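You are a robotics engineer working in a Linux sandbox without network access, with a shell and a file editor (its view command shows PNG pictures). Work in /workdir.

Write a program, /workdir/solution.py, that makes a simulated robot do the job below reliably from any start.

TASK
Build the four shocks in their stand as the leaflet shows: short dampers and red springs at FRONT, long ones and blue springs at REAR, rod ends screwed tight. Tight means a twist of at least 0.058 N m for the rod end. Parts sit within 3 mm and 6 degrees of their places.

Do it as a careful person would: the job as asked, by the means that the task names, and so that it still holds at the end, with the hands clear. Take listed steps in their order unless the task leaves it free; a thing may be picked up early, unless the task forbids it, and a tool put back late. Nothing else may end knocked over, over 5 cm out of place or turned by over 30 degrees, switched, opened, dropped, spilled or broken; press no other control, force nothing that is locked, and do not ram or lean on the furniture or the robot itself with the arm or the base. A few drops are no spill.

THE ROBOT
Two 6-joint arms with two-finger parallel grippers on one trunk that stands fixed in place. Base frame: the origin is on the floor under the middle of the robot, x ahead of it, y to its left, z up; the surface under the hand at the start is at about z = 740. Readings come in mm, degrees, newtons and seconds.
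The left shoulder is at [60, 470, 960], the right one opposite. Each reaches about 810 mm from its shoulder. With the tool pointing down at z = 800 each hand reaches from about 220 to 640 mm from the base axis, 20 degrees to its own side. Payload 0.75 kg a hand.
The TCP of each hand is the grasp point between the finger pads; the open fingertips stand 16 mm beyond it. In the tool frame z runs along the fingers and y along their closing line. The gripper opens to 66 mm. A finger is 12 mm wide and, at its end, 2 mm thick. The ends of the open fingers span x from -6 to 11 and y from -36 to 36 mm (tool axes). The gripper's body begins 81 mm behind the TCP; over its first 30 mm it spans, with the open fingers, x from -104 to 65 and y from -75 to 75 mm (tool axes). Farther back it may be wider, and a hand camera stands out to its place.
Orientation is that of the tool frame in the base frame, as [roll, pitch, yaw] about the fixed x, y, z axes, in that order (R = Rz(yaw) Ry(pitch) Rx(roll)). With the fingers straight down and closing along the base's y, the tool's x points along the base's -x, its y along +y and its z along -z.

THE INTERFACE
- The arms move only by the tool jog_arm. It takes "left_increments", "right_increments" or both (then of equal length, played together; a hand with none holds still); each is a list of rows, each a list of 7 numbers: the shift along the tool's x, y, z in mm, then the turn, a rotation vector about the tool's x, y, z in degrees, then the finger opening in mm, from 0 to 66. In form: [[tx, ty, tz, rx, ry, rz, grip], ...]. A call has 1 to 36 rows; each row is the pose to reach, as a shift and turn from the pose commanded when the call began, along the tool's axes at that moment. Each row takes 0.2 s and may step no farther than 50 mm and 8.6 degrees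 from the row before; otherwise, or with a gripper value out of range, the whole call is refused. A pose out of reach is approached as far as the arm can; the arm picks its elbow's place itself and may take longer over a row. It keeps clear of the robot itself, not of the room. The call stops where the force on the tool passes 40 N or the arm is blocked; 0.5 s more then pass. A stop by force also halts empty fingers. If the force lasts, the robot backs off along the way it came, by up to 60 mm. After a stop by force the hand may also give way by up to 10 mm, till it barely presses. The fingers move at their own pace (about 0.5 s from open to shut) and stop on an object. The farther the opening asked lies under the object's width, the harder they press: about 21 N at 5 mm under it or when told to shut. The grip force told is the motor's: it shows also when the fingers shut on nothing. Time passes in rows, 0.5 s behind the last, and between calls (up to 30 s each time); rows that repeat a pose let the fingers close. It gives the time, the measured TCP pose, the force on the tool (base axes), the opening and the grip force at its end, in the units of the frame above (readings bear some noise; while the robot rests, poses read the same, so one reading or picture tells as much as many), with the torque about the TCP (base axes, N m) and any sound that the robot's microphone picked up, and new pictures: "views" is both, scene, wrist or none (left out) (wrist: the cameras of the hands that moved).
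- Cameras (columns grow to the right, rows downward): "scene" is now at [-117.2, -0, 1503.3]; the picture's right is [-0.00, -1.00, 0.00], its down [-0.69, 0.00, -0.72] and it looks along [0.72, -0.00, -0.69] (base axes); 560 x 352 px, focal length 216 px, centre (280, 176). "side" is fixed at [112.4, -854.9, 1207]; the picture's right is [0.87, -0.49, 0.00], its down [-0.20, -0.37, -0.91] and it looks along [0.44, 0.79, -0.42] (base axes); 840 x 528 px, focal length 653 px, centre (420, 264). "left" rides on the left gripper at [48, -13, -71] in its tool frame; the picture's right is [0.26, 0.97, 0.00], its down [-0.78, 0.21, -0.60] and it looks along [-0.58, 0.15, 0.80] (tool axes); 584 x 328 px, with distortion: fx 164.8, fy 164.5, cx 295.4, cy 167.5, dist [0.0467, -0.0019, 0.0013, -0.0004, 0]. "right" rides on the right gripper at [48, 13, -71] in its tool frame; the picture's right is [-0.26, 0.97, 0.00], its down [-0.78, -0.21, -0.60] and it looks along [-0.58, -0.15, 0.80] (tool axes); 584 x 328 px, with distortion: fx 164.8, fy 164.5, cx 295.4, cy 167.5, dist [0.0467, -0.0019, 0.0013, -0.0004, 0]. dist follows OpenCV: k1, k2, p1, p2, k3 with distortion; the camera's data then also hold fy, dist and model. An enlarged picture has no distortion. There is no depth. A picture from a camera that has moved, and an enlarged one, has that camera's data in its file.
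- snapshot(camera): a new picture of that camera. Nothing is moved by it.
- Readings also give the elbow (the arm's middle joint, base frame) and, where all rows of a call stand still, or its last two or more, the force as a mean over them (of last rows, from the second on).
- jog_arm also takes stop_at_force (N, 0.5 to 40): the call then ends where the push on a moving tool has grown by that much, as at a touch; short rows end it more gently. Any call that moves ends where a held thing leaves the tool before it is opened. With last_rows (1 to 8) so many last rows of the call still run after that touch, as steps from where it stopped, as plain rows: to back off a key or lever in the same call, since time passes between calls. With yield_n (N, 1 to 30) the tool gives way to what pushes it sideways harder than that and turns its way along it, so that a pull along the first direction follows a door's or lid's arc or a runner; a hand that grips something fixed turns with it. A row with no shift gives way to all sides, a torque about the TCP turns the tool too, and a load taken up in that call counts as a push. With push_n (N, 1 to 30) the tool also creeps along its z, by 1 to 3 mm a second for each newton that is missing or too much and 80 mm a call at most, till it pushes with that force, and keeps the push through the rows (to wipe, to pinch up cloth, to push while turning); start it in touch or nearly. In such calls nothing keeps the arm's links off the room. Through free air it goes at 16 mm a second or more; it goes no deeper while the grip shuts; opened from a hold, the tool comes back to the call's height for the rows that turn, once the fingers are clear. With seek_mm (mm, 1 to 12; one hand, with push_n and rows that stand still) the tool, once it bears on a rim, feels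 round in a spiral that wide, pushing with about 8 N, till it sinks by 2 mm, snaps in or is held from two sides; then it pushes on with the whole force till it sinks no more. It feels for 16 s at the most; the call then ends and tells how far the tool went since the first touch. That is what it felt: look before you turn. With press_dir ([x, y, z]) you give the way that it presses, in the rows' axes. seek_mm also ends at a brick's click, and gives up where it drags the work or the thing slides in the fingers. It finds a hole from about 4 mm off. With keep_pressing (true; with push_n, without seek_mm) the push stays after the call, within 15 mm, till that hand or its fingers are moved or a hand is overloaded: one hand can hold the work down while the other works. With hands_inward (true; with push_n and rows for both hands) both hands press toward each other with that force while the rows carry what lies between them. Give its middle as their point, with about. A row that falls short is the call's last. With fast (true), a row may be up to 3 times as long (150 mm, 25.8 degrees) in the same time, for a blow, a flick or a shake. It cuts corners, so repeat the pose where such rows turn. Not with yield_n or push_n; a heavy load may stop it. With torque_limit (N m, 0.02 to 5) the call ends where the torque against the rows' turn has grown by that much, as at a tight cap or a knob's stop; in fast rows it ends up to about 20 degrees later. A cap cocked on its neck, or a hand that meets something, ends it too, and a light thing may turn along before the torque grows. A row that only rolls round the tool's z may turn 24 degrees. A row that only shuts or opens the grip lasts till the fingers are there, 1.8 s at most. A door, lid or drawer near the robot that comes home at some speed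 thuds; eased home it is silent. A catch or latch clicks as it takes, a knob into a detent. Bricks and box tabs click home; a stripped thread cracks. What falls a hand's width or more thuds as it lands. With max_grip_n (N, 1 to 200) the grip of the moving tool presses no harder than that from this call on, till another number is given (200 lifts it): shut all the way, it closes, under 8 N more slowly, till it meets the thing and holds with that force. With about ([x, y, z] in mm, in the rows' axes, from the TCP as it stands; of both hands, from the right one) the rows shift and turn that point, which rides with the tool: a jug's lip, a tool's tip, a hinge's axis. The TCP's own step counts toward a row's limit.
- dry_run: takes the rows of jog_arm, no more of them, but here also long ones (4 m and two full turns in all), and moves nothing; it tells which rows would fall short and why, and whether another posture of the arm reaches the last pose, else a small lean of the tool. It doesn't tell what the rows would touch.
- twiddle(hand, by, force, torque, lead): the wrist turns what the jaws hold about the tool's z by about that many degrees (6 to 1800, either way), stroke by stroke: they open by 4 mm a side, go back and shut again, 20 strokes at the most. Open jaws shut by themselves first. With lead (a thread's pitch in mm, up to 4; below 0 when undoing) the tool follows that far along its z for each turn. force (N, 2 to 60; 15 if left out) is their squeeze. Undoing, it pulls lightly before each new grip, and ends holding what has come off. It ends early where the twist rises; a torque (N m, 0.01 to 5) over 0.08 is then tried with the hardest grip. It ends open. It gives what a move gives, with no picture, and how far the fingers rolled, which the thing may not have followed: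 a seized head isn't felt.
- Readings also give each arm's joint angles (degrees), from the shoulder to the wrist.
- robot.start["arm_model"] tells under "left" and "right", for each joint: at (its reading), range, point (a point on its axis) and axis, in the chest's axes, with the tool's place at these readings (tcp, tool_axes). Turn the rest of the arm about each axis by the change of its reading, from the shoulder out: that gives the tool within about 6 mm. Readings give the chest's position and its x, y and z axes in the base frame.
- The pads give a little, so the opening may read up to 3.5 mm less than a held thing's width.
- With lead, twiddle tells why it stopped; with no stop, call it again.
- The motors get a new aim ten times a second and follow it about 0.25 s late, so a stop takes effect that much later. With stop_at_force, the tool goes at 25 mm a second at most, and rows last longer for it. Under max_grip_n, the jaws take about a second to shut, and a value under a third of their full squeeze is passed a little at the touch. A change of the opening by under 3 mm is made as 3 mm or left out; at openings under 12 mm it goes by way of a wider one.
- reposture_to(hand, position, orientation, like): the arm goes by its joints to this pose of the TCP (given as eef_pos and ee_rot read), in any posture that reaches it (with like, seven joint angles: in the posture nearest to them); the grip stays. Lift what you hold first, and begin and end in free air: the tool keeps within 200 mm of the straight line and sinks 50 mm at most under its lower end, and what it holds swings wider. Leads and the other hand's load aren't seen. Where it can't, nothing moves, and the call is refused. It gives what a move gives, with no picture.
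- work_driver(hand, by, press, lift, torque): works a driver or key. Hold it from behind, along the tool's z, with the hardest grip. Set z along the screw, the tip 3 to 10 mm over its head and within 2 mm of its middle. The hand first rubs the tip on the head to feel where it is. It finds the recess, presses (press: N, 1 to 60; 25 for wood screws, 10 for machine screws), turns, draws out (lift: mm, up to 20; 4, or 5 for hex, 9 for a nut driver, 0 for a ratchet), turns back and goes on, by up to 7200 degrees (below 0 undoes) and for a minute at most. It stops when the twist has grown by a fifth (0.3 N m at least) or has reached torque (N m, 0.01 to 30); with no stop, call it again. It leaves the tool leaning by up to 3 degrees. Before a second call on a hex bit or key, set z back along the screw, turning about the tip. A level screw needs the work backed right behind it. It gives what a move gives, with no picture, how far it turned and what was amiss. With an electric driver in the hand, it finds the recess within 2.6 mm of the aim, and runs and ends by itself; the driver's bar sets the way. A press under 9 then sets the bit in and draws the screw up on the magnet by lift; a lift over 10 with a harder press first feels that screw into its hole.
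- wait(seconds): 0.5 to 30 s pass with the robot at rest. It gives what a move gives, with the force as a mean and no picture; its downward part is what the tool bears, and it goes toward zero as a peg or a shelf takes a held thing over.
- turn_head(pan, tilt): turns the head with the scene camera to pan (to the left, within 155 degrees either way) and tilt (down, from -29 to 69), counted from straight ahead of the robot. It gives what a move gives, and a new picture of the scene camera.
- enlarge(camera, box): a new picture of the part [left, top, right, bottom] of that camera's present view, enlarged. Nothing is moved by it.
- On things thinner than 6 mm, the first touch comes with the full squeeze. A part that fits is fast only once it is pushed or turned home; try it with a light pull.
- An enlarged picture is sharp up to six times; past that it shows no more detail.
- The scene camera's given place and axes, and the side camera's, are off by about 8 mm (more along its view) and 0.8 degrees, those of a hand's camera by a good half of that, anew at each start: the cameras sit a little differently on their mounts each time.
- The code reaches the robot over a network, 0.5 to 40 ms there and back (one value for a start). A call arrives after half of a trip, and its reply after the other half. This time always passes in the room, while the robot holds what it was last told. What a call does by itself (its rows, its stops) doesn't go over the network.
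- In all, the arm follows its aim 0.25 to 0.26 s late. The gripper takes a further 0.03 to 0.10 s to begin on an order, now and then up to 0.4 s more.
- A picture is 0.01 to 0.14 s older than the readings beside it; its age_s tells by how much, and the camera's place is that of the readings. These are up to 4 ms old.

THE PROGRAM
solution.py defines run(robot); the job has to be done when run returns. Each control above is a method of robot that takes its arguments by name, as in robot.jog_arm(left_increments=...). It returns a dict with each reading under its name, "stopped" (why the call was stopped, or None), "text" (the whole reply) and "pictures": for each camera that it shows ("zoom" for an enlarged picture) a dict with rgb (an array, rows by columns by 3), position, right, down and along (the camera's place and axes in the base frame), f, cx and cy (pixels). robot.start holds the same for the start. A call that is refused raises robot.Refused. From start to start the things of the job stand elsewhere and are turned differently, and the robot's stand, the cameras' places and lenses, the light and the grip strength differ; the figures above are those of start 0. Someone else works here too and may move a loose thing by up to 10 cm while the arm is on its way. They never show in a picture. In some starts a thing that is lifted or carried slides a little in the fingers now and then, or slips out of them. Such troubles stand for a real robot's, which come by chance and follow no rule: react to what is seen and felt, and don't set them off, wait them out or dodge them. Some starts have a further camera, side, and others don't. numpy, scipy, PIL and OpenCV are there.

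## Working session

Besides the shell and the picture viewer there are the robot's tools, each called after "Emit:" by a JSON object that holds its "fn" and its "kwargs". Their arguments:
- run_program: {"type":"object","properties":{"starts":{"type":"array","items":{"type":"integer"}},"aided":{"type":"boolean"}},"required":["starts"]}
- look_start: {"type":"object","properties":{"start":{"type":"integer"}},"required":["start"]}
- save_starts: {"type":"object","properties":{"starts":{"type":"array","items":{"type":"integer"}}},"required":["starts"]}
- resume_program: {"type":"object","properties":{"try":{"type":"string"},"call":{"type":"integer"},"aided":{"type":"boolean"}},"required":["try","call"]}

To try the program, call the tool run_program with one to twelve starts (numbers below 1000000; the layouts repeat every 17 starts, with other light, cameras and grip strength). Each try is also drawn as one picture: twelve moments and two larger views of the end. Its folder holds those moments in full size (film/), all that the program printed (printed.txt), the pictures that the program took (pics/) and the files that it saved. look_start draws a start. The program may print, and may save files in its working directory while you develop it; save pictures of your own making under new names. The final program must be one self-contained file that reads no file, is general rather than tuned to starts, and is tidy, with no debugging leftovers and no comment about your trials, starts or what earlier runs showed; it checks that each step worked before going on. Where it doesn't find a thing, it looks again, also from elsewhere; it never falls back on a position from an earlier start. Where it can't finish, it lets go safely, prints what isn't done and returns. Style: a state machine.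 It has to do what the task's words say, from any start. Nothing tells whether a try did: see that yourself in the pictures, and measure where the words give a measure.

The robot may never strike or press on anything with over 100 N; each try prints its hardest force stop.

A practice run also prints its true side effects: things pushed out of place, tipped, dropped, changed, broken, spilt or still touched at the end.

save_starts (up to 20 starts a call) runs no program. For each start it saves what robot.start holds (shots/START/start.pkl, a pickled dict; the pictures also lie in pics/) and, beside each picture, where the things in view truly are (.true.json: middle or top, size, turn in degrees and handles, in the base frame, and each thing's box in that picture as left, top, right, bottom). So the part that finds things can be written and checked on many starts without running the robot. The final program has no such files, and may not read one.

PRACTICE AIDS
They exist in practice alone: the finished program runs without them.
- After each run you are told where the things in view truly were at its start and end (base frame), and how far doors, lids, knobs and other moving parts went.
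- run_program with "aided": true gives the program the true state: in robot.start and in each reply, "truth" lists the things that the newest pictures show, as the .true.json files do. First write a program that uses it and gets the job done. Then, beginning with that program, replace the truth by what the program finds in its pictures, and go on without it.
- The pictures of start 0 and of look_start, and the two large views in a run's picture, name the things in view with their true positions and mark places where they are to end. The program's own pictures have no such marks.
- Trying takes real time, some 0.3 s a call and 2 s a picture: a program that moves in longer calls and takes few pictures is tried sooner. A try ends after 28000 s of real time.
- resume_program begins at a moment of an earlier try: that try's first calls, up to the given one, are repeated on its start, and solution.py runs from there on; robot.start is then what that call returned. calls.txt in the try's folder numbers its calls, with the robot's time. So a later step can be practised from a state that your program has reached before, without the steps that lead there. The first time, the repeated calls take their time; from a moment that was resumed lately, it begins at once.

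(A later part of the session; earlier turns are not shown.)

```bash
cd /workdir && ls && wc -l src/*.py dev/*.py exp/*.py && cat src/a_geom.py src/b_view.py
```

```text
__pycache__
build.sh
dev
exp
mont.py
pics
runs
sh.py
shots
solution.py
src
start0
v
    89 src/a_geom.py
   238 src/b_view.py
   393 src/c_arm.py
   192 src/d_parts.py
   137 src/d_sight.py
   134 src/e_bench.py
    39 src/f_plan.py
    59 dev/common.py
    60 dev/ops.py
    34 dev/t1.py
    14 dev/t10.py
    11 dev/t11.py
    16 dev/t12.py
     7 dev/t13.py
    19 dev/t14.py
    44 dev/t2.py
    23 dev/t3.py
    34 dev/t4.py
    13 dev/t5.py
    18 dev/t5b.py
    11 dev/t6.py
    11 dev/t7.py
    12 dev/t8.py
    22 dev/t9.py
    42 exp/an1.py
    15 exp/an2.py
    30 exp/an3.py
    13 exp/an4.py
    15 exp/an5.py
     9 exp/an6.py
     9 exp/an7.py
    32 exp/base.py
    20 exp/carve.py
    12 exp/f1.py
     7 exp/f2.py
    10 exp/f3.py
    18 exp/fr.py
    80 exp/grid.py
    28 exp/kin.py
    69 exp/lib.py
    11 exp/plot.py
    21 exp/rect.py
     7 exp/st1.py
    15 exp/st2.py
    19 exp/st3.py
     6 exp/sv1.py
    10 exp/z1.py
    22 exp/z2.py
    18 exp/z3.py
     6 exp/z4.py
  2174 total
import copy

import cv2
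import numpy as np
from scipy import ndimage
from scipy.optimize import least_squares
from scipy.spatial import cKDTree
from scipy.spatial.transform import Rotation

# World frame: mm and degrees, z = 0 on the mat, x and y along the mat's printed grid.
X, Y, Z = np.eye(3)
GRID = 50.0
MAT_HEIGHT = 740.0


class Trouble(Exception):
    """A step did not work out; the state machine takes stock and tries again."""


# ---------------------------------------------------------------- geometry

def norm(v):
    return np.linalg.norm(v, axis=-1)


def unit(v):
    v = np.asarray(v, float)
    return v / np.maximum(norm(v), 1e-9)[..., None]


def sin(a):
    return np.sin(np.radians(a))


def cos(a):
    return np.cos(np.radians(a))


def atan2(y, x):
    return np.degrees(np.arctan2(y, x))


def wrap(a, period=360.0):
    return (a + period / 2) % period - period / 2


def dot(a, b):
    return np.sum(a * b, axis=-1)


def stack(*columns):
    return np.stack(np.broadcast_arrays(*columns), -1).astype(float)


def heading(a):
    return stack(cos(a), sin(a), 0)


def rot(vector):
    return Rotation.from_rotvec(np.radians(vector)).as_matrix()


def rotvec(R):
    return np.degrees(Rotation.from_matrix(R).as_rotvec())


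def rot_z(a):
    c, s = cos(a), sin(a)
    return stack(c, -s, 0, s, c, 0, 0, 0, 1).reshape(np.shape(a) + (3, 3))


def rot_y(a):
    c, s = cos(a), sin(a)
    return stack(c, 0, s, 0, 1, 0, -s, 0, c).reshape(np.shape(a) + (3, 3))


def attitude(azimuth, lean):
    """Tool axes with a level closing line and the fingers leaning from straight down toward azimuth."""
    return rot_z(azimuth) @ rot_y(180.0 - lean)


def angle(a, b):
    return atan2(norm(np.cross(a, b)), dot(a, b))


def turn_between(a, b):
    return rot(unit(np.cross(a, b)) * angle(a, b))


# ---------------------------------------------------------------- pictures

def sample(image, uv):
    """Bilinear values of image at the pixel positions uv; zero outside it."""
    flat = uv.reshape(-1, 2).astype(np.float32)
    count = len(flat)
    flat = np.vstack([flat, np.zeros((512 - count % 512, 2), np.float32)]).reshape(-1, 512, 2)
    values = cv2.remap(image, flat, None, cv2.INTER_LINEAR, borderMode=cv2.BORDER_CONSTANT)
    return values.reshape((-1,) + image.shape[2:])[:count].reshape(uv.shape[:-1] + image.shape[2:])


def ramp(x, zero, one):
    return np.clip((x - zero) / (one - zero), 0, 1)


class View:
    """A picture with its lens and the camera's pose (p, R)."""

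    def __init__(self, picture, mat=None):
        self.rgb = picture["rgb"].astype(np.float32)
        self.size = np.array(self.rgb.shape[1::-1])
        self.focal = np.array([picture["f"], picture.get("fy", picture["f"])], float)
        self.centre = np.array([picture["cx"], picture["cy"]], float) - 0.5
        self.dist = picture.get("dist")
        axes = np.array([picture["right"], picture["down"], picture["along"]], float).T
        self.R = Rotation.from_matrix(axes).as_matrix()
        self.p = np.array(picture["position"], float)
        self.mat = mat_colour(self.rgb) if mat is None else mat
        self.blocked = np.zeros(self.rgb.shape[:2], np.float32)
        self.maps = {}

    def distort(self, xy):
        if self.dist is None:
            return xy
        k1, k2, p1, p2, k3 = self.dist
        x, y = xy[..., 0], xy[..., 1]
        r2 = np.minimum(x * x + y * y, 9.0)
        k = 1 + r2 * (k1 + r2 * (k2 + r2 * k3))
        return np.stack([x * k + 2 * p1 * x * y + p2 * (r2 + 2 * x * x),
                         y * k + p1 * (r2 + 2 * y * y) + 2 * p2 * x * y], -1)

    def pixels(self, local):
        return self.distort(local[..., :2] / np.maximum(local[..., 2:], 1e-3)) * self.focal + self.centre

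    def project(self, points):
        return self.pixels((np.asarray(points, float) - self.p) @ self.R)

    def local_rays(self, uv):
        seen = (np.asarray(uv, float) - self.centre) / self.focal
        xy = seen
        for _ in range(0 if self.dist is None else 12):
            xy = xy + 0.75 * (seen - self.distort(xy))
        return np.concatenate([xy, np.ones_like(xy[..., :1])], -1)

    def rays(self, uv):
        return unit(self.local_rays(uv) @ self.R.T)

    def hit(self, uv, height):
        """Where the rays through uv meet the level plane at that height."""
        rays = self.rays(uv)
        return self.p + rays * ((height - self.p[2]) / np.minimum(rays[..., 2], -1e-3))[..., None]

    def inside(self, uv, margin=0.0):
        return ((uv >= margin) & (uv <= self.size - 1 - margin)).all(-1)

    def scale(self, point):
        """Pixels to the millimetre at that point."""
        return self.focal[0] / max((point - self.p) @ self.R[:, 2], 20.0)

    def lit_like(self, other):
        """Gives this picture the exposure of another one from the same place."""
        uv = np.stack(np.meshgrid(*(np.arange(4, n - 4, 7) for n in self.size)), -1)
        there = other.project(other.p + self.rays(uv))
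        both = other.inside(there)
        self.rgb *= (sample(other.rgb, there)[both].mean(0) + 1) / (sample(self.rgb, uv)[both].mean(0) + 1)
        return self

    def block(self, points, margin):
        """Marks the outline of these points, and so many pixels round it, as hidden."""
        hull = cv2.convexHull(np.clip(self.project(points), -5000, 5000).astype(np.int32))
        cv2.fillConvexPoly(self.blocked, hull, 1.0)
        cv2.polylines(self.blocked, [hull], True, 1.0, int(2 * margin) + 1)

    def masked(self, outlines, margin=0.7):
        """A copy with these sets of points, and so many mm round them, hidden."""
        view = copy.copy(self)
        view.blocked = self.blocked.copy()
        for points in outlines:
            view.block(points, margin * view.scale(points.mean(0)))
        return view

    def colour(self, name):
        """How well each pixel has the named colour, from 0 to 1."""
        if not self.maps:
            rgb = cv2.GaussianBlur(self.rgb, (0, 0), 0.8)
            light = np.maximum(np.maximum(rgb[..., 0], rgb[..., 1]), rgb[..., 2]) / np.float32(self.mat[1])
            red, blue = cv2.split(chroma(rgb) - chroma(self.mat).astype(np.float32))
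            lit, tint = ramp(light, 0.2, 0.35), np.abs(red - blue)
            pale = np.maximum(ramp(red + blue, 0.11, 0.22), ramp(light, 1.22, 1.35))
            self.maps.update(
                black=ramp(light, 0.56, 0.36) * np.maximum(1 - lit, ramp(tint, 0.7, 0.4)),
                white=ramp(light, 0.7, 0.95) * pale * ramp(tint, 0.45, 0.3),
                red=lit * ramp(red, 0.4, 0.7) * ramp(blue + 0.25 * red, -0.05, 0.1),
                blue=lit * ramp(blue, 0.3, 0.55) * ramp(blue - red, 0.3, 0.6),
                wood=lit * ramp(red, 0.18, 0.28) * ramp(blue, -0.06, -0.16),
                mat=lit * ramp(np.hypot(red, blue), 0.17, 0.1) * (1 - pale))
        return self.maps[name]


def chroma(rgb):
    """Red and blue against green, on a log scale that leaves out the brightness."""
    logs = np.log(np.maximum(rgb, 0) + 6)
    return logs[..., ::2] - logs[..., 1:2]


def mat_colour(picture):
    """The mat's colour in this picture: the middle of the greenest large share of its pixels."""
    rgb = cv2.blur(picture, (5, 5))[::4, ::4].reshape(-1, 3)
    tint = chroma(rgb)
    green = (rgb[:, 1] > 55) & (tint[:, 0] < 0.02) & (tint[:, 1] < -0.02) & (tint.min(1) > -0.7)
    if green.sum() < 30:
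        return np.array([115.0, 150.0, 120.0])
    rgb, tint = rgb[green], tint[green]
    greenest = tint.sum(1) < np.percentile(tint.sum(1), 15) + 0.1
    return np.median(rgb[greenest], axis=0)


class GridLocator:
    """Finds a camera's pose over the mat from the mat's grid lines."""

    def __init__(self, view):
        self.view = view
        mat = view.mat
        smooth = cv2.GaussianBlur(view.rgb, (0, 0), 1.0)
        green = (norm(chroma(smooth) - chroma(mat)) < 0.13) & (smooth[..., 1] > 0.45 * mat[1])
        green = cv2.morphologyEx(green.astype(np.uint8), cv2.MORPH_CLOSE, np.ones((3, 3)))
        self.mat = cv2.erode(green, np.ones((5, 5)), borderValue=0).astype(np.float32)
        light = view.rgb.mean(2)
        around = cv2.medianBlur(np.clip(np.round(light), 0, 255).astype(np.uint8), 11).astype(np.float32)
        self.lines = np.clip(np.log((light + 4) / (around + 4)), -0.08, 0.15) * self.mat

    def locate(self, doubt):
        """Refines the view's pose, which is good to doubt degrees; returns its standard errors or None."""
        view = self.view
        p, R = view.p, view.R
        for span in ([0.0, 3.0] if doubt <= 1 else [doubt]):
            for view.p, view.R in (self.guesses(span) if span else [(p, R)]):
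                errors = self.refine()
                view.p = np.r_[p[:2] + wrap(view.p[:2] - p[:2], GRID), view.p[2]]
                if errors is not None and norm(rotvec(view.R @ R.T)) < 1.5 + 1.5 * span:
                    return errors
            view.p, view.R = p, R
        return None

    def line_rays(self):
        """Rays through the clearest line pixels."""
        smooth = cv2.GaussianBlur(self.lines, (0, 0), 1.0)
        dy, dx = np.gradient(smooth)
        xx, xy, yy = (cv2.GaussianBlur(a, (0, 0), 3.5) for a in (dx * dx, dx * dy, dy * dy))
        strength = np.maximum(smooth, 0) * np.hypot(xx - yy, 2 * xy) / (xx + yy + 1e-12)
        rows, columns = np.nonzero(cv2.erode(self.mat, np.ones((7, 7))))
        rays = self.view.rays(np.c_[columns, rows])
        steep = np.flatnonzero(rays[:, 2] < -0.5)
        best = steep[np.argsort(-strength[rows, columns][steep])[:min(len(steep) // 15, 2000)]]
        return rays[best[::len(best) // 500 + 1]]

    def guesses(self, span):
        """Poses under which the line pixels fall on a lattice, the best first."""
        view, rays = self.view, self.line_rays()
        if len(rays) < 100:
            return []
        tilts, yaws = (1.2 * np.arange(-n, n + 1) for n in (int(span / 1.6 + 1), int(span / 1.1 + 1)))
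        turns = rot(np.stack(np.meshgrid(tilts, tilts, yaws), -1).reshape(-1, 3))
        seen = (turns @ rays.T).astype(np.float32)
        flat = seen[:, :2] / -seen[:, 2:]
        found = []
        for height in view.p[2] + np.arange(-4 - 1.6 * span, 6 + 1.6 * span, 4.0):
            phase = flat * np.float32(height * 2 * np.pi / GRID)
            waves = np.cos(phase).sum(2) + 1j * np.sin(phase).sum(2)
            score = np.sqrt(np.abs(waves)).sum(1)
            k = score.argmax()
            xy = view.p[:2] + wrap(-np.angle(waves[k]) / (2 * np.pi) * GRID - view.p[:2], GRID)
            found.append((score[k], np.r_[xy, height], turns[k] @ view.R))
        return [item[1:] for item in sorted(found, key=lambda item: -item[0])[:3]]

    def pieces(self):
        """Half-cell pieces of grid line in view, each as a row of points."""
        view = self.view
        line, along = (a.ravel() for a in np.meshgrid(np.arange(-20, 21), np.arange(-20, 21, 0.5)))
        along = along[:, None] + np.linspace(0.04, 0.46, 12)
        line = line[:, None] + 0 * along
        xy = np.concatenate([np.stack([line, along], -1), np.stack([along, line], -1)])
        points = np.concatenate([(xy + np.round(view.p[:2] / GRID)) * GRID, 0 * xy[..., :1]], -1)
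        local = (points[:, 6] - view.p) @ view.R
        distance = norm(local)
        near = distance < min(2.8 * view.focal[0], 4 * view.p[2])
        return points[near & (local[:, 2] > 0.3 * distance) & view.inside(view.pixels(local))]

    def refine(self):
        view = self.view
        pieces = self.pieces()
        if len(pieces) < 20:
            return None
        for reach in (4.0, 2.5, 2.0):
            uv = view.project(pieces)
            along = uv[:, -1] - uv[:, 0]
            across = unit(along[:, ::-1] * [-1, 1])
            offsets = np.arange(-reach - 1.5, reach + 1.51, 0.5)
            band = uv[:, :, None] + across[:, None, None] * offsets[:, None]
            clear = sample(self.mat, band).mean((1, 2)) > 0.8
            profile = ndimage.gaussian_filter1d(sample(self.lines, band).mean(1), 1.0, axis=1)
            peak = profile[:, 3:-3].argmax(1) + 3
            before, top, after = (profile[np.arange(len(peak)), peak + k] for k in (-1, 0, 1))
            shift = offsets[peak] + 0.25 * (before - after) / np.minimum(before - 2 * top + after, -1e-6)
            good = clear & (top > 0.008) & (top >= before) & (top >= after)
            if good.sum() < 20:
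                return None
            points, across = pieces[good].mean(1), across[good]
            seen = (view.project(points) * across).sum(1) + shift[good]
            quality = np.minimum(top[good] / 0.03, 1) ** 2 * np.minimum(norm(along[good]) / 12, 1)

            def misfit(change):
                local = (points - view.p - change[:3]) @ (rot(change[3:]) @ view.R)
                return seen - (view.pixels(local) * across).sum(1)

            for step in range(1, 7):
                error = misfit(np.zeros(6))
                slope = np.array([error - misfit(0.01 * e) for e in np.eye(6)]).T / 0.01
                weight = quality / (1 + (error / max(0.35, reach * 0.6 ** step)) ** 2) ** 2
                spread = np.linalg.inv(slope.T @ (slope * weight[:, None]) + 1e-4 * np.eye(6))
                change = spread @ (slope.T @ (weight * error))
                view.p, view.R = view.p + change[:3], rot(change[3:]) @ view.R
        fitting = (np.abs(error) < 0.6).sum()
        if fitting < 20 or fitting < 0.65 * clear.sum():
            return None
        return 0.2 * np.sqrt(np.diag(spread))
```

```bash
cd /workdir && cat src/c_arm.py
```

```text
# ---------------------------------------------------------------- arms

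class Arm:
    """One arm: its kinematics, their calibration, and moves that allow for the joints' friction.

    Joint vectors hold waist, shoulder, elbow, forearm roll, wrist pitch and wrist roll.
    """

    # Standard errors of the joint zeros, the camera's seat, the base's place, the links' flex and the base's tilt.
    DOUBT = np.r_[[3.0] * 6, [4.0] * 3, [0.5] * 3, 50.0, 50.0, 10.0, [1.0] * 3, 0.3, 0.3]
    # Per joint: lag = sag + sag per load + direction * (play + play per load), and how far each term is in doubt.
    FRICTION = np.array([[0, 0, 0.15, 0], [0, -1.65, 0.15, 1.15], [0, -0.3, 0.2, 0.2],
                         [0, -0.8, 0.2, 0.1], [0, -0.3, 0.2, 0.1], [0, 0, 0.2, 0]])
    FRICTION_DOUBT = np.outer([0.05, 0.3, 0.15, 0.12, 0.12, 0.08], [0.7, 1.0, 0.5, 0.7])

    def __init__(self, robot, side):
        self.robot, self.side = robot, side
        start = robot.start
        model = start["arm_model"][side]
        used = [0, 1, 3, 4, 5, 6]
        shoulder, elbow, wrist = np.array(model["point"])[[1, 3, 5]]
        self.shoulder = shoulder + start["chest position"]
        self.lengths = norm(np.array([elbow - shoulder, wrist - elbow, model["tcp"] - wrist]))
        bend = angle(elbow - shoulder, Z) * np.sign((elbow - shoulder)[:2] @ (wrist - shoulder)[:2]) - model["at"][1]
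        self.mirror = model["axis"][0][2]
        self.signs = np.array([self.mirror, 1, 1, self.mirror, 1, self.mirror])
        self.zeros = np.array([0, bend, -bend, 0, 0, 0])
        self.limits = np.array(model["range"])[used] + self.zeros[:, None]
        self.limits[2, 0], self.limits[4, 0] = 4.0, 2.0
        self.used = used
        self.calibration = np.zeros(len(self.DOUBT))
        self.sightings = []
        self.held = None
        self.drift = np.zeros(6)
        self.read(start)
        self.aim = self.forward(self.q)
        self.grip = self.gap
        camera, (p, R) = View(start["pictures"][side]), self.aim
        self.camera_seat = R.T @ (camera.p - p), R.T @ camera.R
        self.friction = self.FRICTION.copy()
        self.friction_doubt = np.array([np.diag(row ** 2) for row in self.FRICTION_DOUBT])

    # --- kinematics as the motors read them

    def chain(self, q):
        upper = rot_z(q[..., 0]) @ rot_y(q[..., 1])
        fore = upper @ rot_y(q[..., 2])
        R = fore @ rot_z(q[..., 3]) @ rot_y(q[..., 4]) @ rot_z(q[..., 5])
        elbow = self.shoulder + self.lengths[0] * upper[..., 2]
        wrist = elbow + self.lengths[1] * fore[..., 2]
        return elbow, wrist, wrist + self.lengths[2] * R[..., 2], R

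    def forward(self, q):
        return self.chain(q)[2:]

    def inverse(self, p, R):
        a, b, c = self.lengths
        d = p - c * R[..., 2] - self.shoulder
        elbow = np.degrees(np.arccos(np.clip((dot(d, d) - a * a - b * b) / (2 * a * b), -1, 1)))
        waist = atan2(d[..., 1], d[..., 0])
        shoulder = atan2(norm(d[..., :2]), d[..., 2]) - atan2(b * sin(elbow), a + b * cos(elbow))
        M = (rot_z(waist) @ rot_y(shoulder + elbow)).mT @ R
        return stack(waist, shoulder, elbow, atan2(M[..., 1, 2], M[..., 0, 2]),
                     atan2(norm(M[..., :2, 2]), M[..., 2, 2]), atan2(M[..., 2, 1], -M[..., 2, 0]))

    def load(self, q):
        """Gravity's lever on each joint, about 1 at full stretch."""
        elbow, wrist, p, R = self.chain(q)
        out, middle, moment = heading(q[..., 0]), (wrist + p) / 2, np.cross(R[..., 2], -Z)
        return stack(0, dot(middle - self.shoulder, out) / 600, dot(middle - elbow, out) / 350,
                     dot(moment, unit(wrist - elbow)), dot(moment, (R @ rot_z(-q[..., 5]))[..., 1]), 0)

    # --- calibrated kinematics

    def flex(self, q, c):
        return c[:6] + np.r_[0, c[15], c[16], c[17], c[17], 0] * self.load(q)

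    def to_world(self, p, c):
        return self.shoulder + (p - self.shoulder) @ rot([c[18], c[19], 0]).T + c[12:15] - MAT_HEIGHT * Z

    def model_pose(self, q, c):
        p, R = self.forward(q + self.flex(q, c))
        return self.to_world(p, c), rot([c[18], c[19], 0]) @ R

    def camera_in_tool(self, c=None):
        c = self.calibration if c is None else c
        return self.camera_seat[0] + c[6:9], rot(c[9:12]) @ self.camera_seat[1]

    def pose(self):
        """The hand's true pose in the world."""
        p, R = self.model_pose(self.q, self.calibration)
        return p + self.drift[:3], rot(self.drift[3:]) @ R

    def camera(self):
        (p, R), (seat, axes) = self.pose(), self.camera_in_tool()
        return p + R @ seat, R @ axes

    def joints(self, p, R):
        """The joint readings at which the hand truly has this pose."""
        c = self.calibration
        tilt = rot([c[18], c[19], 0]).T
        place = self.shoulder + (p - self.drift[:3] + MAT_HEIGHT * Z - c[12:15] - self.shoulder) @ tilt.T
        q = self.inverse(place, tilt @ rot(-self.drift[3:]) @ R)
        return q - self.flex(q - c[:6], c)

    def margin(self, q):
        """Degrees left to the nearest joint limit or singular posture."""
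        return np.minimum(q - self.limits[:, 0], self.limits[:, 1] - q).min(-1)

    def calibrate(self):
        def misfit(c):
            seat, axes = self.camera_in_tool(c)
            rows = [c / self.DOUBT]
            for q, seen_p, seen_R, errors in self.sightings:
                p, R = self.model_pose(q, c)
                rows.append(np.r_[seen_p - p - R @ seat, rotvec(seen_R @ (R @ axes).T)]
                            / np.hypot(errors, [0.3, 0.3, 0.3, 0.08, 0.08, 0.08]))
            return np.concatenate(rows)

        fit = least_squares(misfit, self.calibration, loss="soft_l1", f_scale=2.0, x_scale=self.DOUBT, max_nfev=15)
        self.calibration, self.drift = fit.x, np.zeros(6)
        return np.abs(fit.fun[len(fit.x):]).reshape(-1, 6).max(1)

    # --- readings and pictures

    def read(self, reply):
        """Takes the joint angles from a reply, made finer by the pose that it gives."""
        q = np.array(reply[self.side + "_joint angles"])[self.used] * self.signs + self.zeros
        seen_p = np.array(reply[self.side + "_eef_pos"])
        seen_R = Rotation.from_euler("xyz", reply[self.side + "_ee_rot"], degrees=True).as_matrix()

        def misfit(joints):
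            p, R = self.forward(joints)
            return np.r_[(seen_p - p) / 0.06, rotvec(seen_R @ R.T) / 0.04, (q - joints) / 0.04]

        error = misfit(q)
        slope = np.array([error - misfit(q + 0.01 * e) for e in np.eye(6)]).T / 0.01
        self.q = q + np.linalg.lstsq(slope, error, rcond=None)[0]
        self.gap = reply[self.side + "_finger_gap"]
        self.reply = reply

    def placed(self, picture, mat=None):
        """The picture as a view in the world; the pose read with it brings the joints up to date."""
        view = View(picture, mat)
        R = view.R @ self.camera_seat[1].T
        p = view.p - R @ self.camera_seat[0]
        self.q = self.q + wrap(self.inverse(p, R) - self.inverse(*self.forward(self.q)))
        view.p, view.R = self.camera()
        self.hide_fingers(view)
        return view

    def hide_fingers(self, view):
        p, R = self.pose()
        for finger in finger_points(self.gap, zs=(16, 0, -20, -40, -54)):
            view.block(finger @ R.T + p, 0.6 * view.scale(p))

    def look(self, doubt=1.0):
        """A wide picture; where it shows the grid, the hand's pose is corrected by it."""
        view = self.placed(self.robot.snapshot(camera=self.side)["pictures"][self.side])
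        view.errors = GridLocator(view).locate(doubt)
        if view.errors is not None and doubt <= 1:
            p, R = self.camera()
            known = np.array([0.6, 0.6, 0.6, 0.15, 0.15, 0.15]) ** 2
            gain = known / (known + view.errors ** 2)
            turn = gain[3:] * rotvec(view.R @ R.T)
            shift = gain[:3] * (view.p - p) + np.cross(np.radians(turn), self.pose()[0] - p)
            self.drift = self.drift + np.r_[shift, turn]
            view.p, view.R = self.camera()
        return view

    def enlarged(self, wide, middle, half):
        middle = np.clip(middle, half, wide.size - half)
        box = [int(round(x)) for x in np.r_[middle - half, middle + half]]
        return self.placed(self.robot.enlarge(camera=self.side, box=box)["pictures"]["zoom"], wide.mat).lit_like(wide)

    def zoom(self, wide, points, margin=6.0, most=6.0):
        """An enlarged picture that holds these world points with a margin (mm) round them."""
        points = np.atleast_2d(points)
        wide.p, wide.R = self.camera()
        local = (points - wide.p) @ wide.R
        uv = wide.pixels(local)
        pad = margin * wide.focal[0] / max(local[:, 2].min(), 20.0)
        middle = (uv.min(0) + uv.max(0)) / 2
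        half = wide.size / 2 * np.clip(((np.ptp(uv, axis=0) + 2 * pad) / wide.size).max(), 1 / most, 0.9)
        return self.enlarged(wide, middle, half)

    def panorama(self, power=4.2):
        """The half of the wide view that the shut fingers leave free, stitched from enlarged pictures."""
        wide = self.placed(self.robot.snapshot(camera=self.side)["pictures"][self.side])
        focal, half = power * wide.focal[0], wide.size / (2 * power)
        size = (focal * np.array([3.0, 1.1])).astype(int)
        lens = np.array([[focal, 0, 1.5 * focal], [0, focal, focal], [0, 0, 1]])
        rgb, best = np.zeros((size[1], size[0], 3), np.float32), np.zeros(size[::-1], np.uint8)
        inland = np.minimum.outer(*(np.minimum(np.arange(n), np.arange(n)[::-1]) for n in wide.size[::-1])).astype(np.uint8)
        for v in np.linspace(half[1], wide.centre[1] - 0.5 * half[1], 3):
            for u in np.linspace(1.25 * half[0], wide.size[0] - 1.25 * half[0], 5):
                tile = self.enlarged(wide, np.array([u, v]), half)
                (fx, fy), (cx, cy) = tile.focal, tile.centre
                warp = lens @ self.camera()[1].T @ tile.R @ np.linalg.inv([[fx, 0, cx], [0, fy, cy], [0, 0, 1]])
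                depth = cv2.warpPerspective(inland, warp, size)
                rgb[depth > best] = cv2.warpPerspective(tile.rgb, warp, size)[depth > best]
                best = np.maximum(best, depth)
        p, R = self.camera()
        view = View(dict(rgb=rgb, f=focal, cx=lens[0, 2] + 0.5, cy=lens[1, 2] + 0.5, position=p,
                         right=R[:, 0], down=R[:, 1], along=R[:, 2]), wide.mat)
        view.blocked[best < 2] = 1
        self.hide_fingers(view)
        view.errors = GridLocator(view).locate(1.0)
        return view

    # --- moves

    def lag_terms(self, q, direction):
        load = self.load(q)
        return np.c_[np.ones(6), load, direction, direction * np.abs(load)]

    def lag(self, q, direction):
        """How far the command has to lead the joints while they slide that way (0: stay put)."""
        return (self.friction * self.lag_terms(q, direction)).sum(1)

    def jitter(self, turning=True):
        """Standard error, in each joint, of the aim that the motors get; it is less while the aim does not turn."""
        p, R = self.forward(self.q)
        shaken = [self.inverse(p + 0.3 * e, R) for e in np.eye(3)] + [self.inverse(p, rot(0.25 * turning * e) @ R) for e in np.eye(3)]
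        return norm(wrap(np.array(shaken) - self.inverse(p, R)).T)

    def learn_friction(self, lag, direction, pushed):
        terms, jitter = self.lag_terms(self.q, direction), self.jitter()
        for j in np.flatnonzero(pushed):
            doubt = self.friction_doubt[j] + np.diag((0.06 * self.FRICTION_DOUBT[j]) ** 2)
            variance = terms[j] @ doubt @ terms[j] + jitter[j] ** 2 + 0.06 ** 2
            surprise = lag[j] - self.friction[j] @ terms[j]
            gain = doubt @ terms[j] / (variance * max(1.0, surprise ** 2 / variance / 4))
            self.friction[j] += gain * surprise
            self.friction_doubt[j] = doubt - np.outer(gain, terms[j] @ doubt)

    def send(self, commands, **options):
        """Plays (joints, opening) commands, one a row, with rows put between those too far apart."""
        poses, (p0, R0), grip0 = [], self.aim, self.grip
        for q, grip in commands:
            p, R = self.forward(np.clip(q, self.limits[:, 0] + 0.05, self.limits[:, 1] - 0.05))
            turn = rotvec(R0.T @ R)
            steps = int(max(norm(p - p0) / 48, norm(turn) / 8.4)) + 1
            poses += [(p0 + (p - p0) * k / steps, R0 @ rot(turn * k / steps), grip) for k in range(1, steps + 1)]
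            p0, R0 = p, R
        while poses:
            count = len(poses) if len(poses) <= 36 else min(36, len(poses) - 6)
            (p0, R0), batch, poses = self.aim, poses[:count], poses[count:]
            far = [k for k, pose in enumerate(batch) if norm(rotvec(R0.T @ pose[1])) > 150]
            if far:
                batch, poses = batch[:far[0]], batch[far[0]:] + poses
            rows = [[*map(float, np.r_[R0.T @ (p - p0), rotvec(R0.T @ R)]), float(grip)] for p, R, grip in batch]
            reply = self.robot.jog_arm(**{self.side + "_increments": rows}, **options)
            self.aim, self.grip = batch[-1][:2], batch[-1][2]
            self.read(reply)
            if reply["stopped"]:
                self.aim = self.forward(self.q)
                return reply["stopped"]
        return None

    def anchor(self, q):
        """Goes to a posture by an absolute command, after which the aim is known exactly."""
        p, R = self.forward(q)
        joints = np.zeros(7)
        joints[self.used] = (q - self.zeros) * self.signs
        self.read(self.robot.reposture_to(hand=self.side, position=p.tolist(), like=joints.tolist(),
                                          orientation=Rotation.from_matrix(R).as_euler("xyz", degrees=True).tolist()))
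        self.aim = p, R

    def glide(self, path, grip=None, dwell=3, free=True):
        """Follows a list of joint postures and ends with the command in the middle of the joints' play."""
        grip = self.grip if grip is None else grip
        commands, last, direction = [], self.q, np.zeros(6)
        for q in path:
            step = q - last
            moving = np.abs(step) > 0.02
            direction = np.where(moving, np.sign(step), direction)
            last = np.where(moving, q, last)
            commands.append((q + self.lag(q, direction), grip))
        goal, pushed = path[-1], commands[-1][0]
        stopped = self.send(commands + commands[-1:] * dwell + [(goal + self.lag(goal, np.zeros(6)), grip)])
        if free and not stopped:
            self.learn_friction(pushed - self.q, direction, (direction != 0) & (np.abs(self.q - goal) < 2.5))
        return stopped

    def line(self, poses, step=25.0, start=None):
        """Joint postures along straight pieces through these poses."""
        path, (p0, R0) = [], start or self.pose()
        for p, R in poses:
            turn = rotvec(R0.T @ R)
            steps = int(max(norm(p - p0) / step, norm(turn) / min(7.0, step))) + 1
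            path += [self.joints(p0 + (p - p0) * k / steps, R0 @ rot(turn * k / steps)) for k in range(1, steps + 1)]
            p0, R0 = p, R
        return path

    def sweep(self, q0, q1):
        """Postures along a straight line in the joints."""
        steps = int(max(np.abs(q1 - q0) / [3.5, 3.5, 4, 5, 5, 6.5])) + 1
        return [q0 + (q1 - q0) * k / steps for k in range(1, steps + 1)]

    def lowest(self, q):
        """The height of the lowest point of the hand and of what it holds."""
        p, R = self.model_pose(q, self.calibration)
        points = gripper_points(self.gap) if self.held is None else np.concatenate([gripper_points(self.gap), self.held.in_hand()])
        return p[2] + (points @ R[2]).min()

    def rise(self, ceiling):
        """Goes straight up till the hand and what it holds are above that height."""
        p, R = self.pose()
        missing = ceiling - self.lowest(self.q)
        if missing > 4:
            self.move(p + missing * Z, R)

    def swing(self, p, R, ceiling, grip=None):
        """Goes to a pose by the joints, with the shoulder raised wherever the way would dip under the ceiling."""
        path = self.sweep(self.q, self.joints(p, R))
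        for k, q in enumerate(path[:-1]):
            floor = ceiling + min(20, 7 * (k + 1), 7 * (len(path) - 1 - k))
            for _ in range(3):
                q[1] -= atan2(max(floor - self.lowest(q), 0), max(norm((self.forward(q)[0] - self.shoulder)[:2]), 250))
        self.glide(path, grip)

    def move(self, p, R, grip=None, step=25.0, free=True):
        return self.glide(self.line([(p, R)], step), grip, free=free)

    def settle(self, p, R, within=0.4, tries=6, point=np.zeros(3), weights=(1, 1, 0.5)):
        """Corrects the pose until that point of the tool is within so many mm of its place."""
        for attempt in range(tries + 1):
            now_p, now_R = self.pose()
            error = norm((p + R @ point - now_p - now_R @ point) * weights)
            if attempt == tries or error < within and norm(rotvec(R @ now_R.T)) < 1.0:
                return error
            self.move(p, R)

    def squeeze(self, opening):
        """Works the fingers alone; returns the gap that they come to."""
        self.read(self.robot.jog_arm(**{self.side + "_increments": [[0.0] * 6 + [float(opening)]] * 2}))
        self.grip = opening
        return self.gap

    def in_tool(self, view):
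        """Puts a view of what this hand holds now into the tool's frame."""
        p, R = self.pose()
        view.p, view.R = R.T @ (view.p - p), R.T @ view.R
        return view


    def spot(self, point):
        """Where that point of the tool is in the world."""
        p, R = self.pose()
        return p + R @ point

    def shift(self, step):
        """Shifts the command without turning it, which keeps the aim steady."""
        p, R = self.aim
        self.send([(self.inverse(p + step, R), self.grip)])

    def lower(self, point, entry, R, depth, clear=16.0, log=None):
        """Lowers a point of the tool onto entry and up to depth beyond it; returns how deep it got.

        The steps keep within the fan of directions in which no joint has to turn back.
        """
        out = unit((entry - self.shoulder) * [1, 1, 0])
        side = np.cross(Z, out)
        elbow, wrist = self.chain(self.joints(entry - R @ point, R))[:2]
        least, most = (link[2] / dot(link, out) for link in (wrist - elbow, wrist - self.shoulder))
        slant = min(-0.05, most - 0.15)
        start = entry - R @ point + clear * (Z - slant * out) - 2.8 * side
        self.move(start + 8 * (Z - slant * out) - 3 * side, R)
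        q = self.joints(start, R)
        sliding = np.sign(q - self.q) * [0, 0, 0, 1, 1, 1] + [1, 1, 1, 0, 0, 0]
        self.send([(q + self.lag(q, sliding), self.grip)] * 2)
        parked, last_aside, stalled, lowest = False, np.inf, 0.0, np.inf
        while True:
            offset = self.spot(point) - entry
            if log is not None: log.append(offset @ np.array([out, side, Z]).T)
            height, aside = offset[2], -dot(offset, side)
            if height < lowest - 0.4:
                lowest, stalled = height, 0.0
            if height < -depth or stalled > (4.5 if height < 2 else 9):
                return -height
            down = np.clip(0.3 * abs(height), 1.0, 2.5)
            wide = dot(offset, out) + slant * max(height, 0)
            outward = np.clip(slant * down * (height > 0) - 0.45 * (wide - 0.2) * (height > 0), (least - 0.15) * down, most * down)
            if parked or height < 0.5:
                sideways = 0.0
            elif aside < 0.65:
                parked, sideways = True, -1.3
            else:
                sideways = np.clip(0.5 * (aside - 0.3), 0.2, 1.6) + 0.25 * (last_aside - aside < 0.1)
            self.shift(outward * out + sideways * side - down * Z)
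            last_aside, stalled = aside, stalled + down
```

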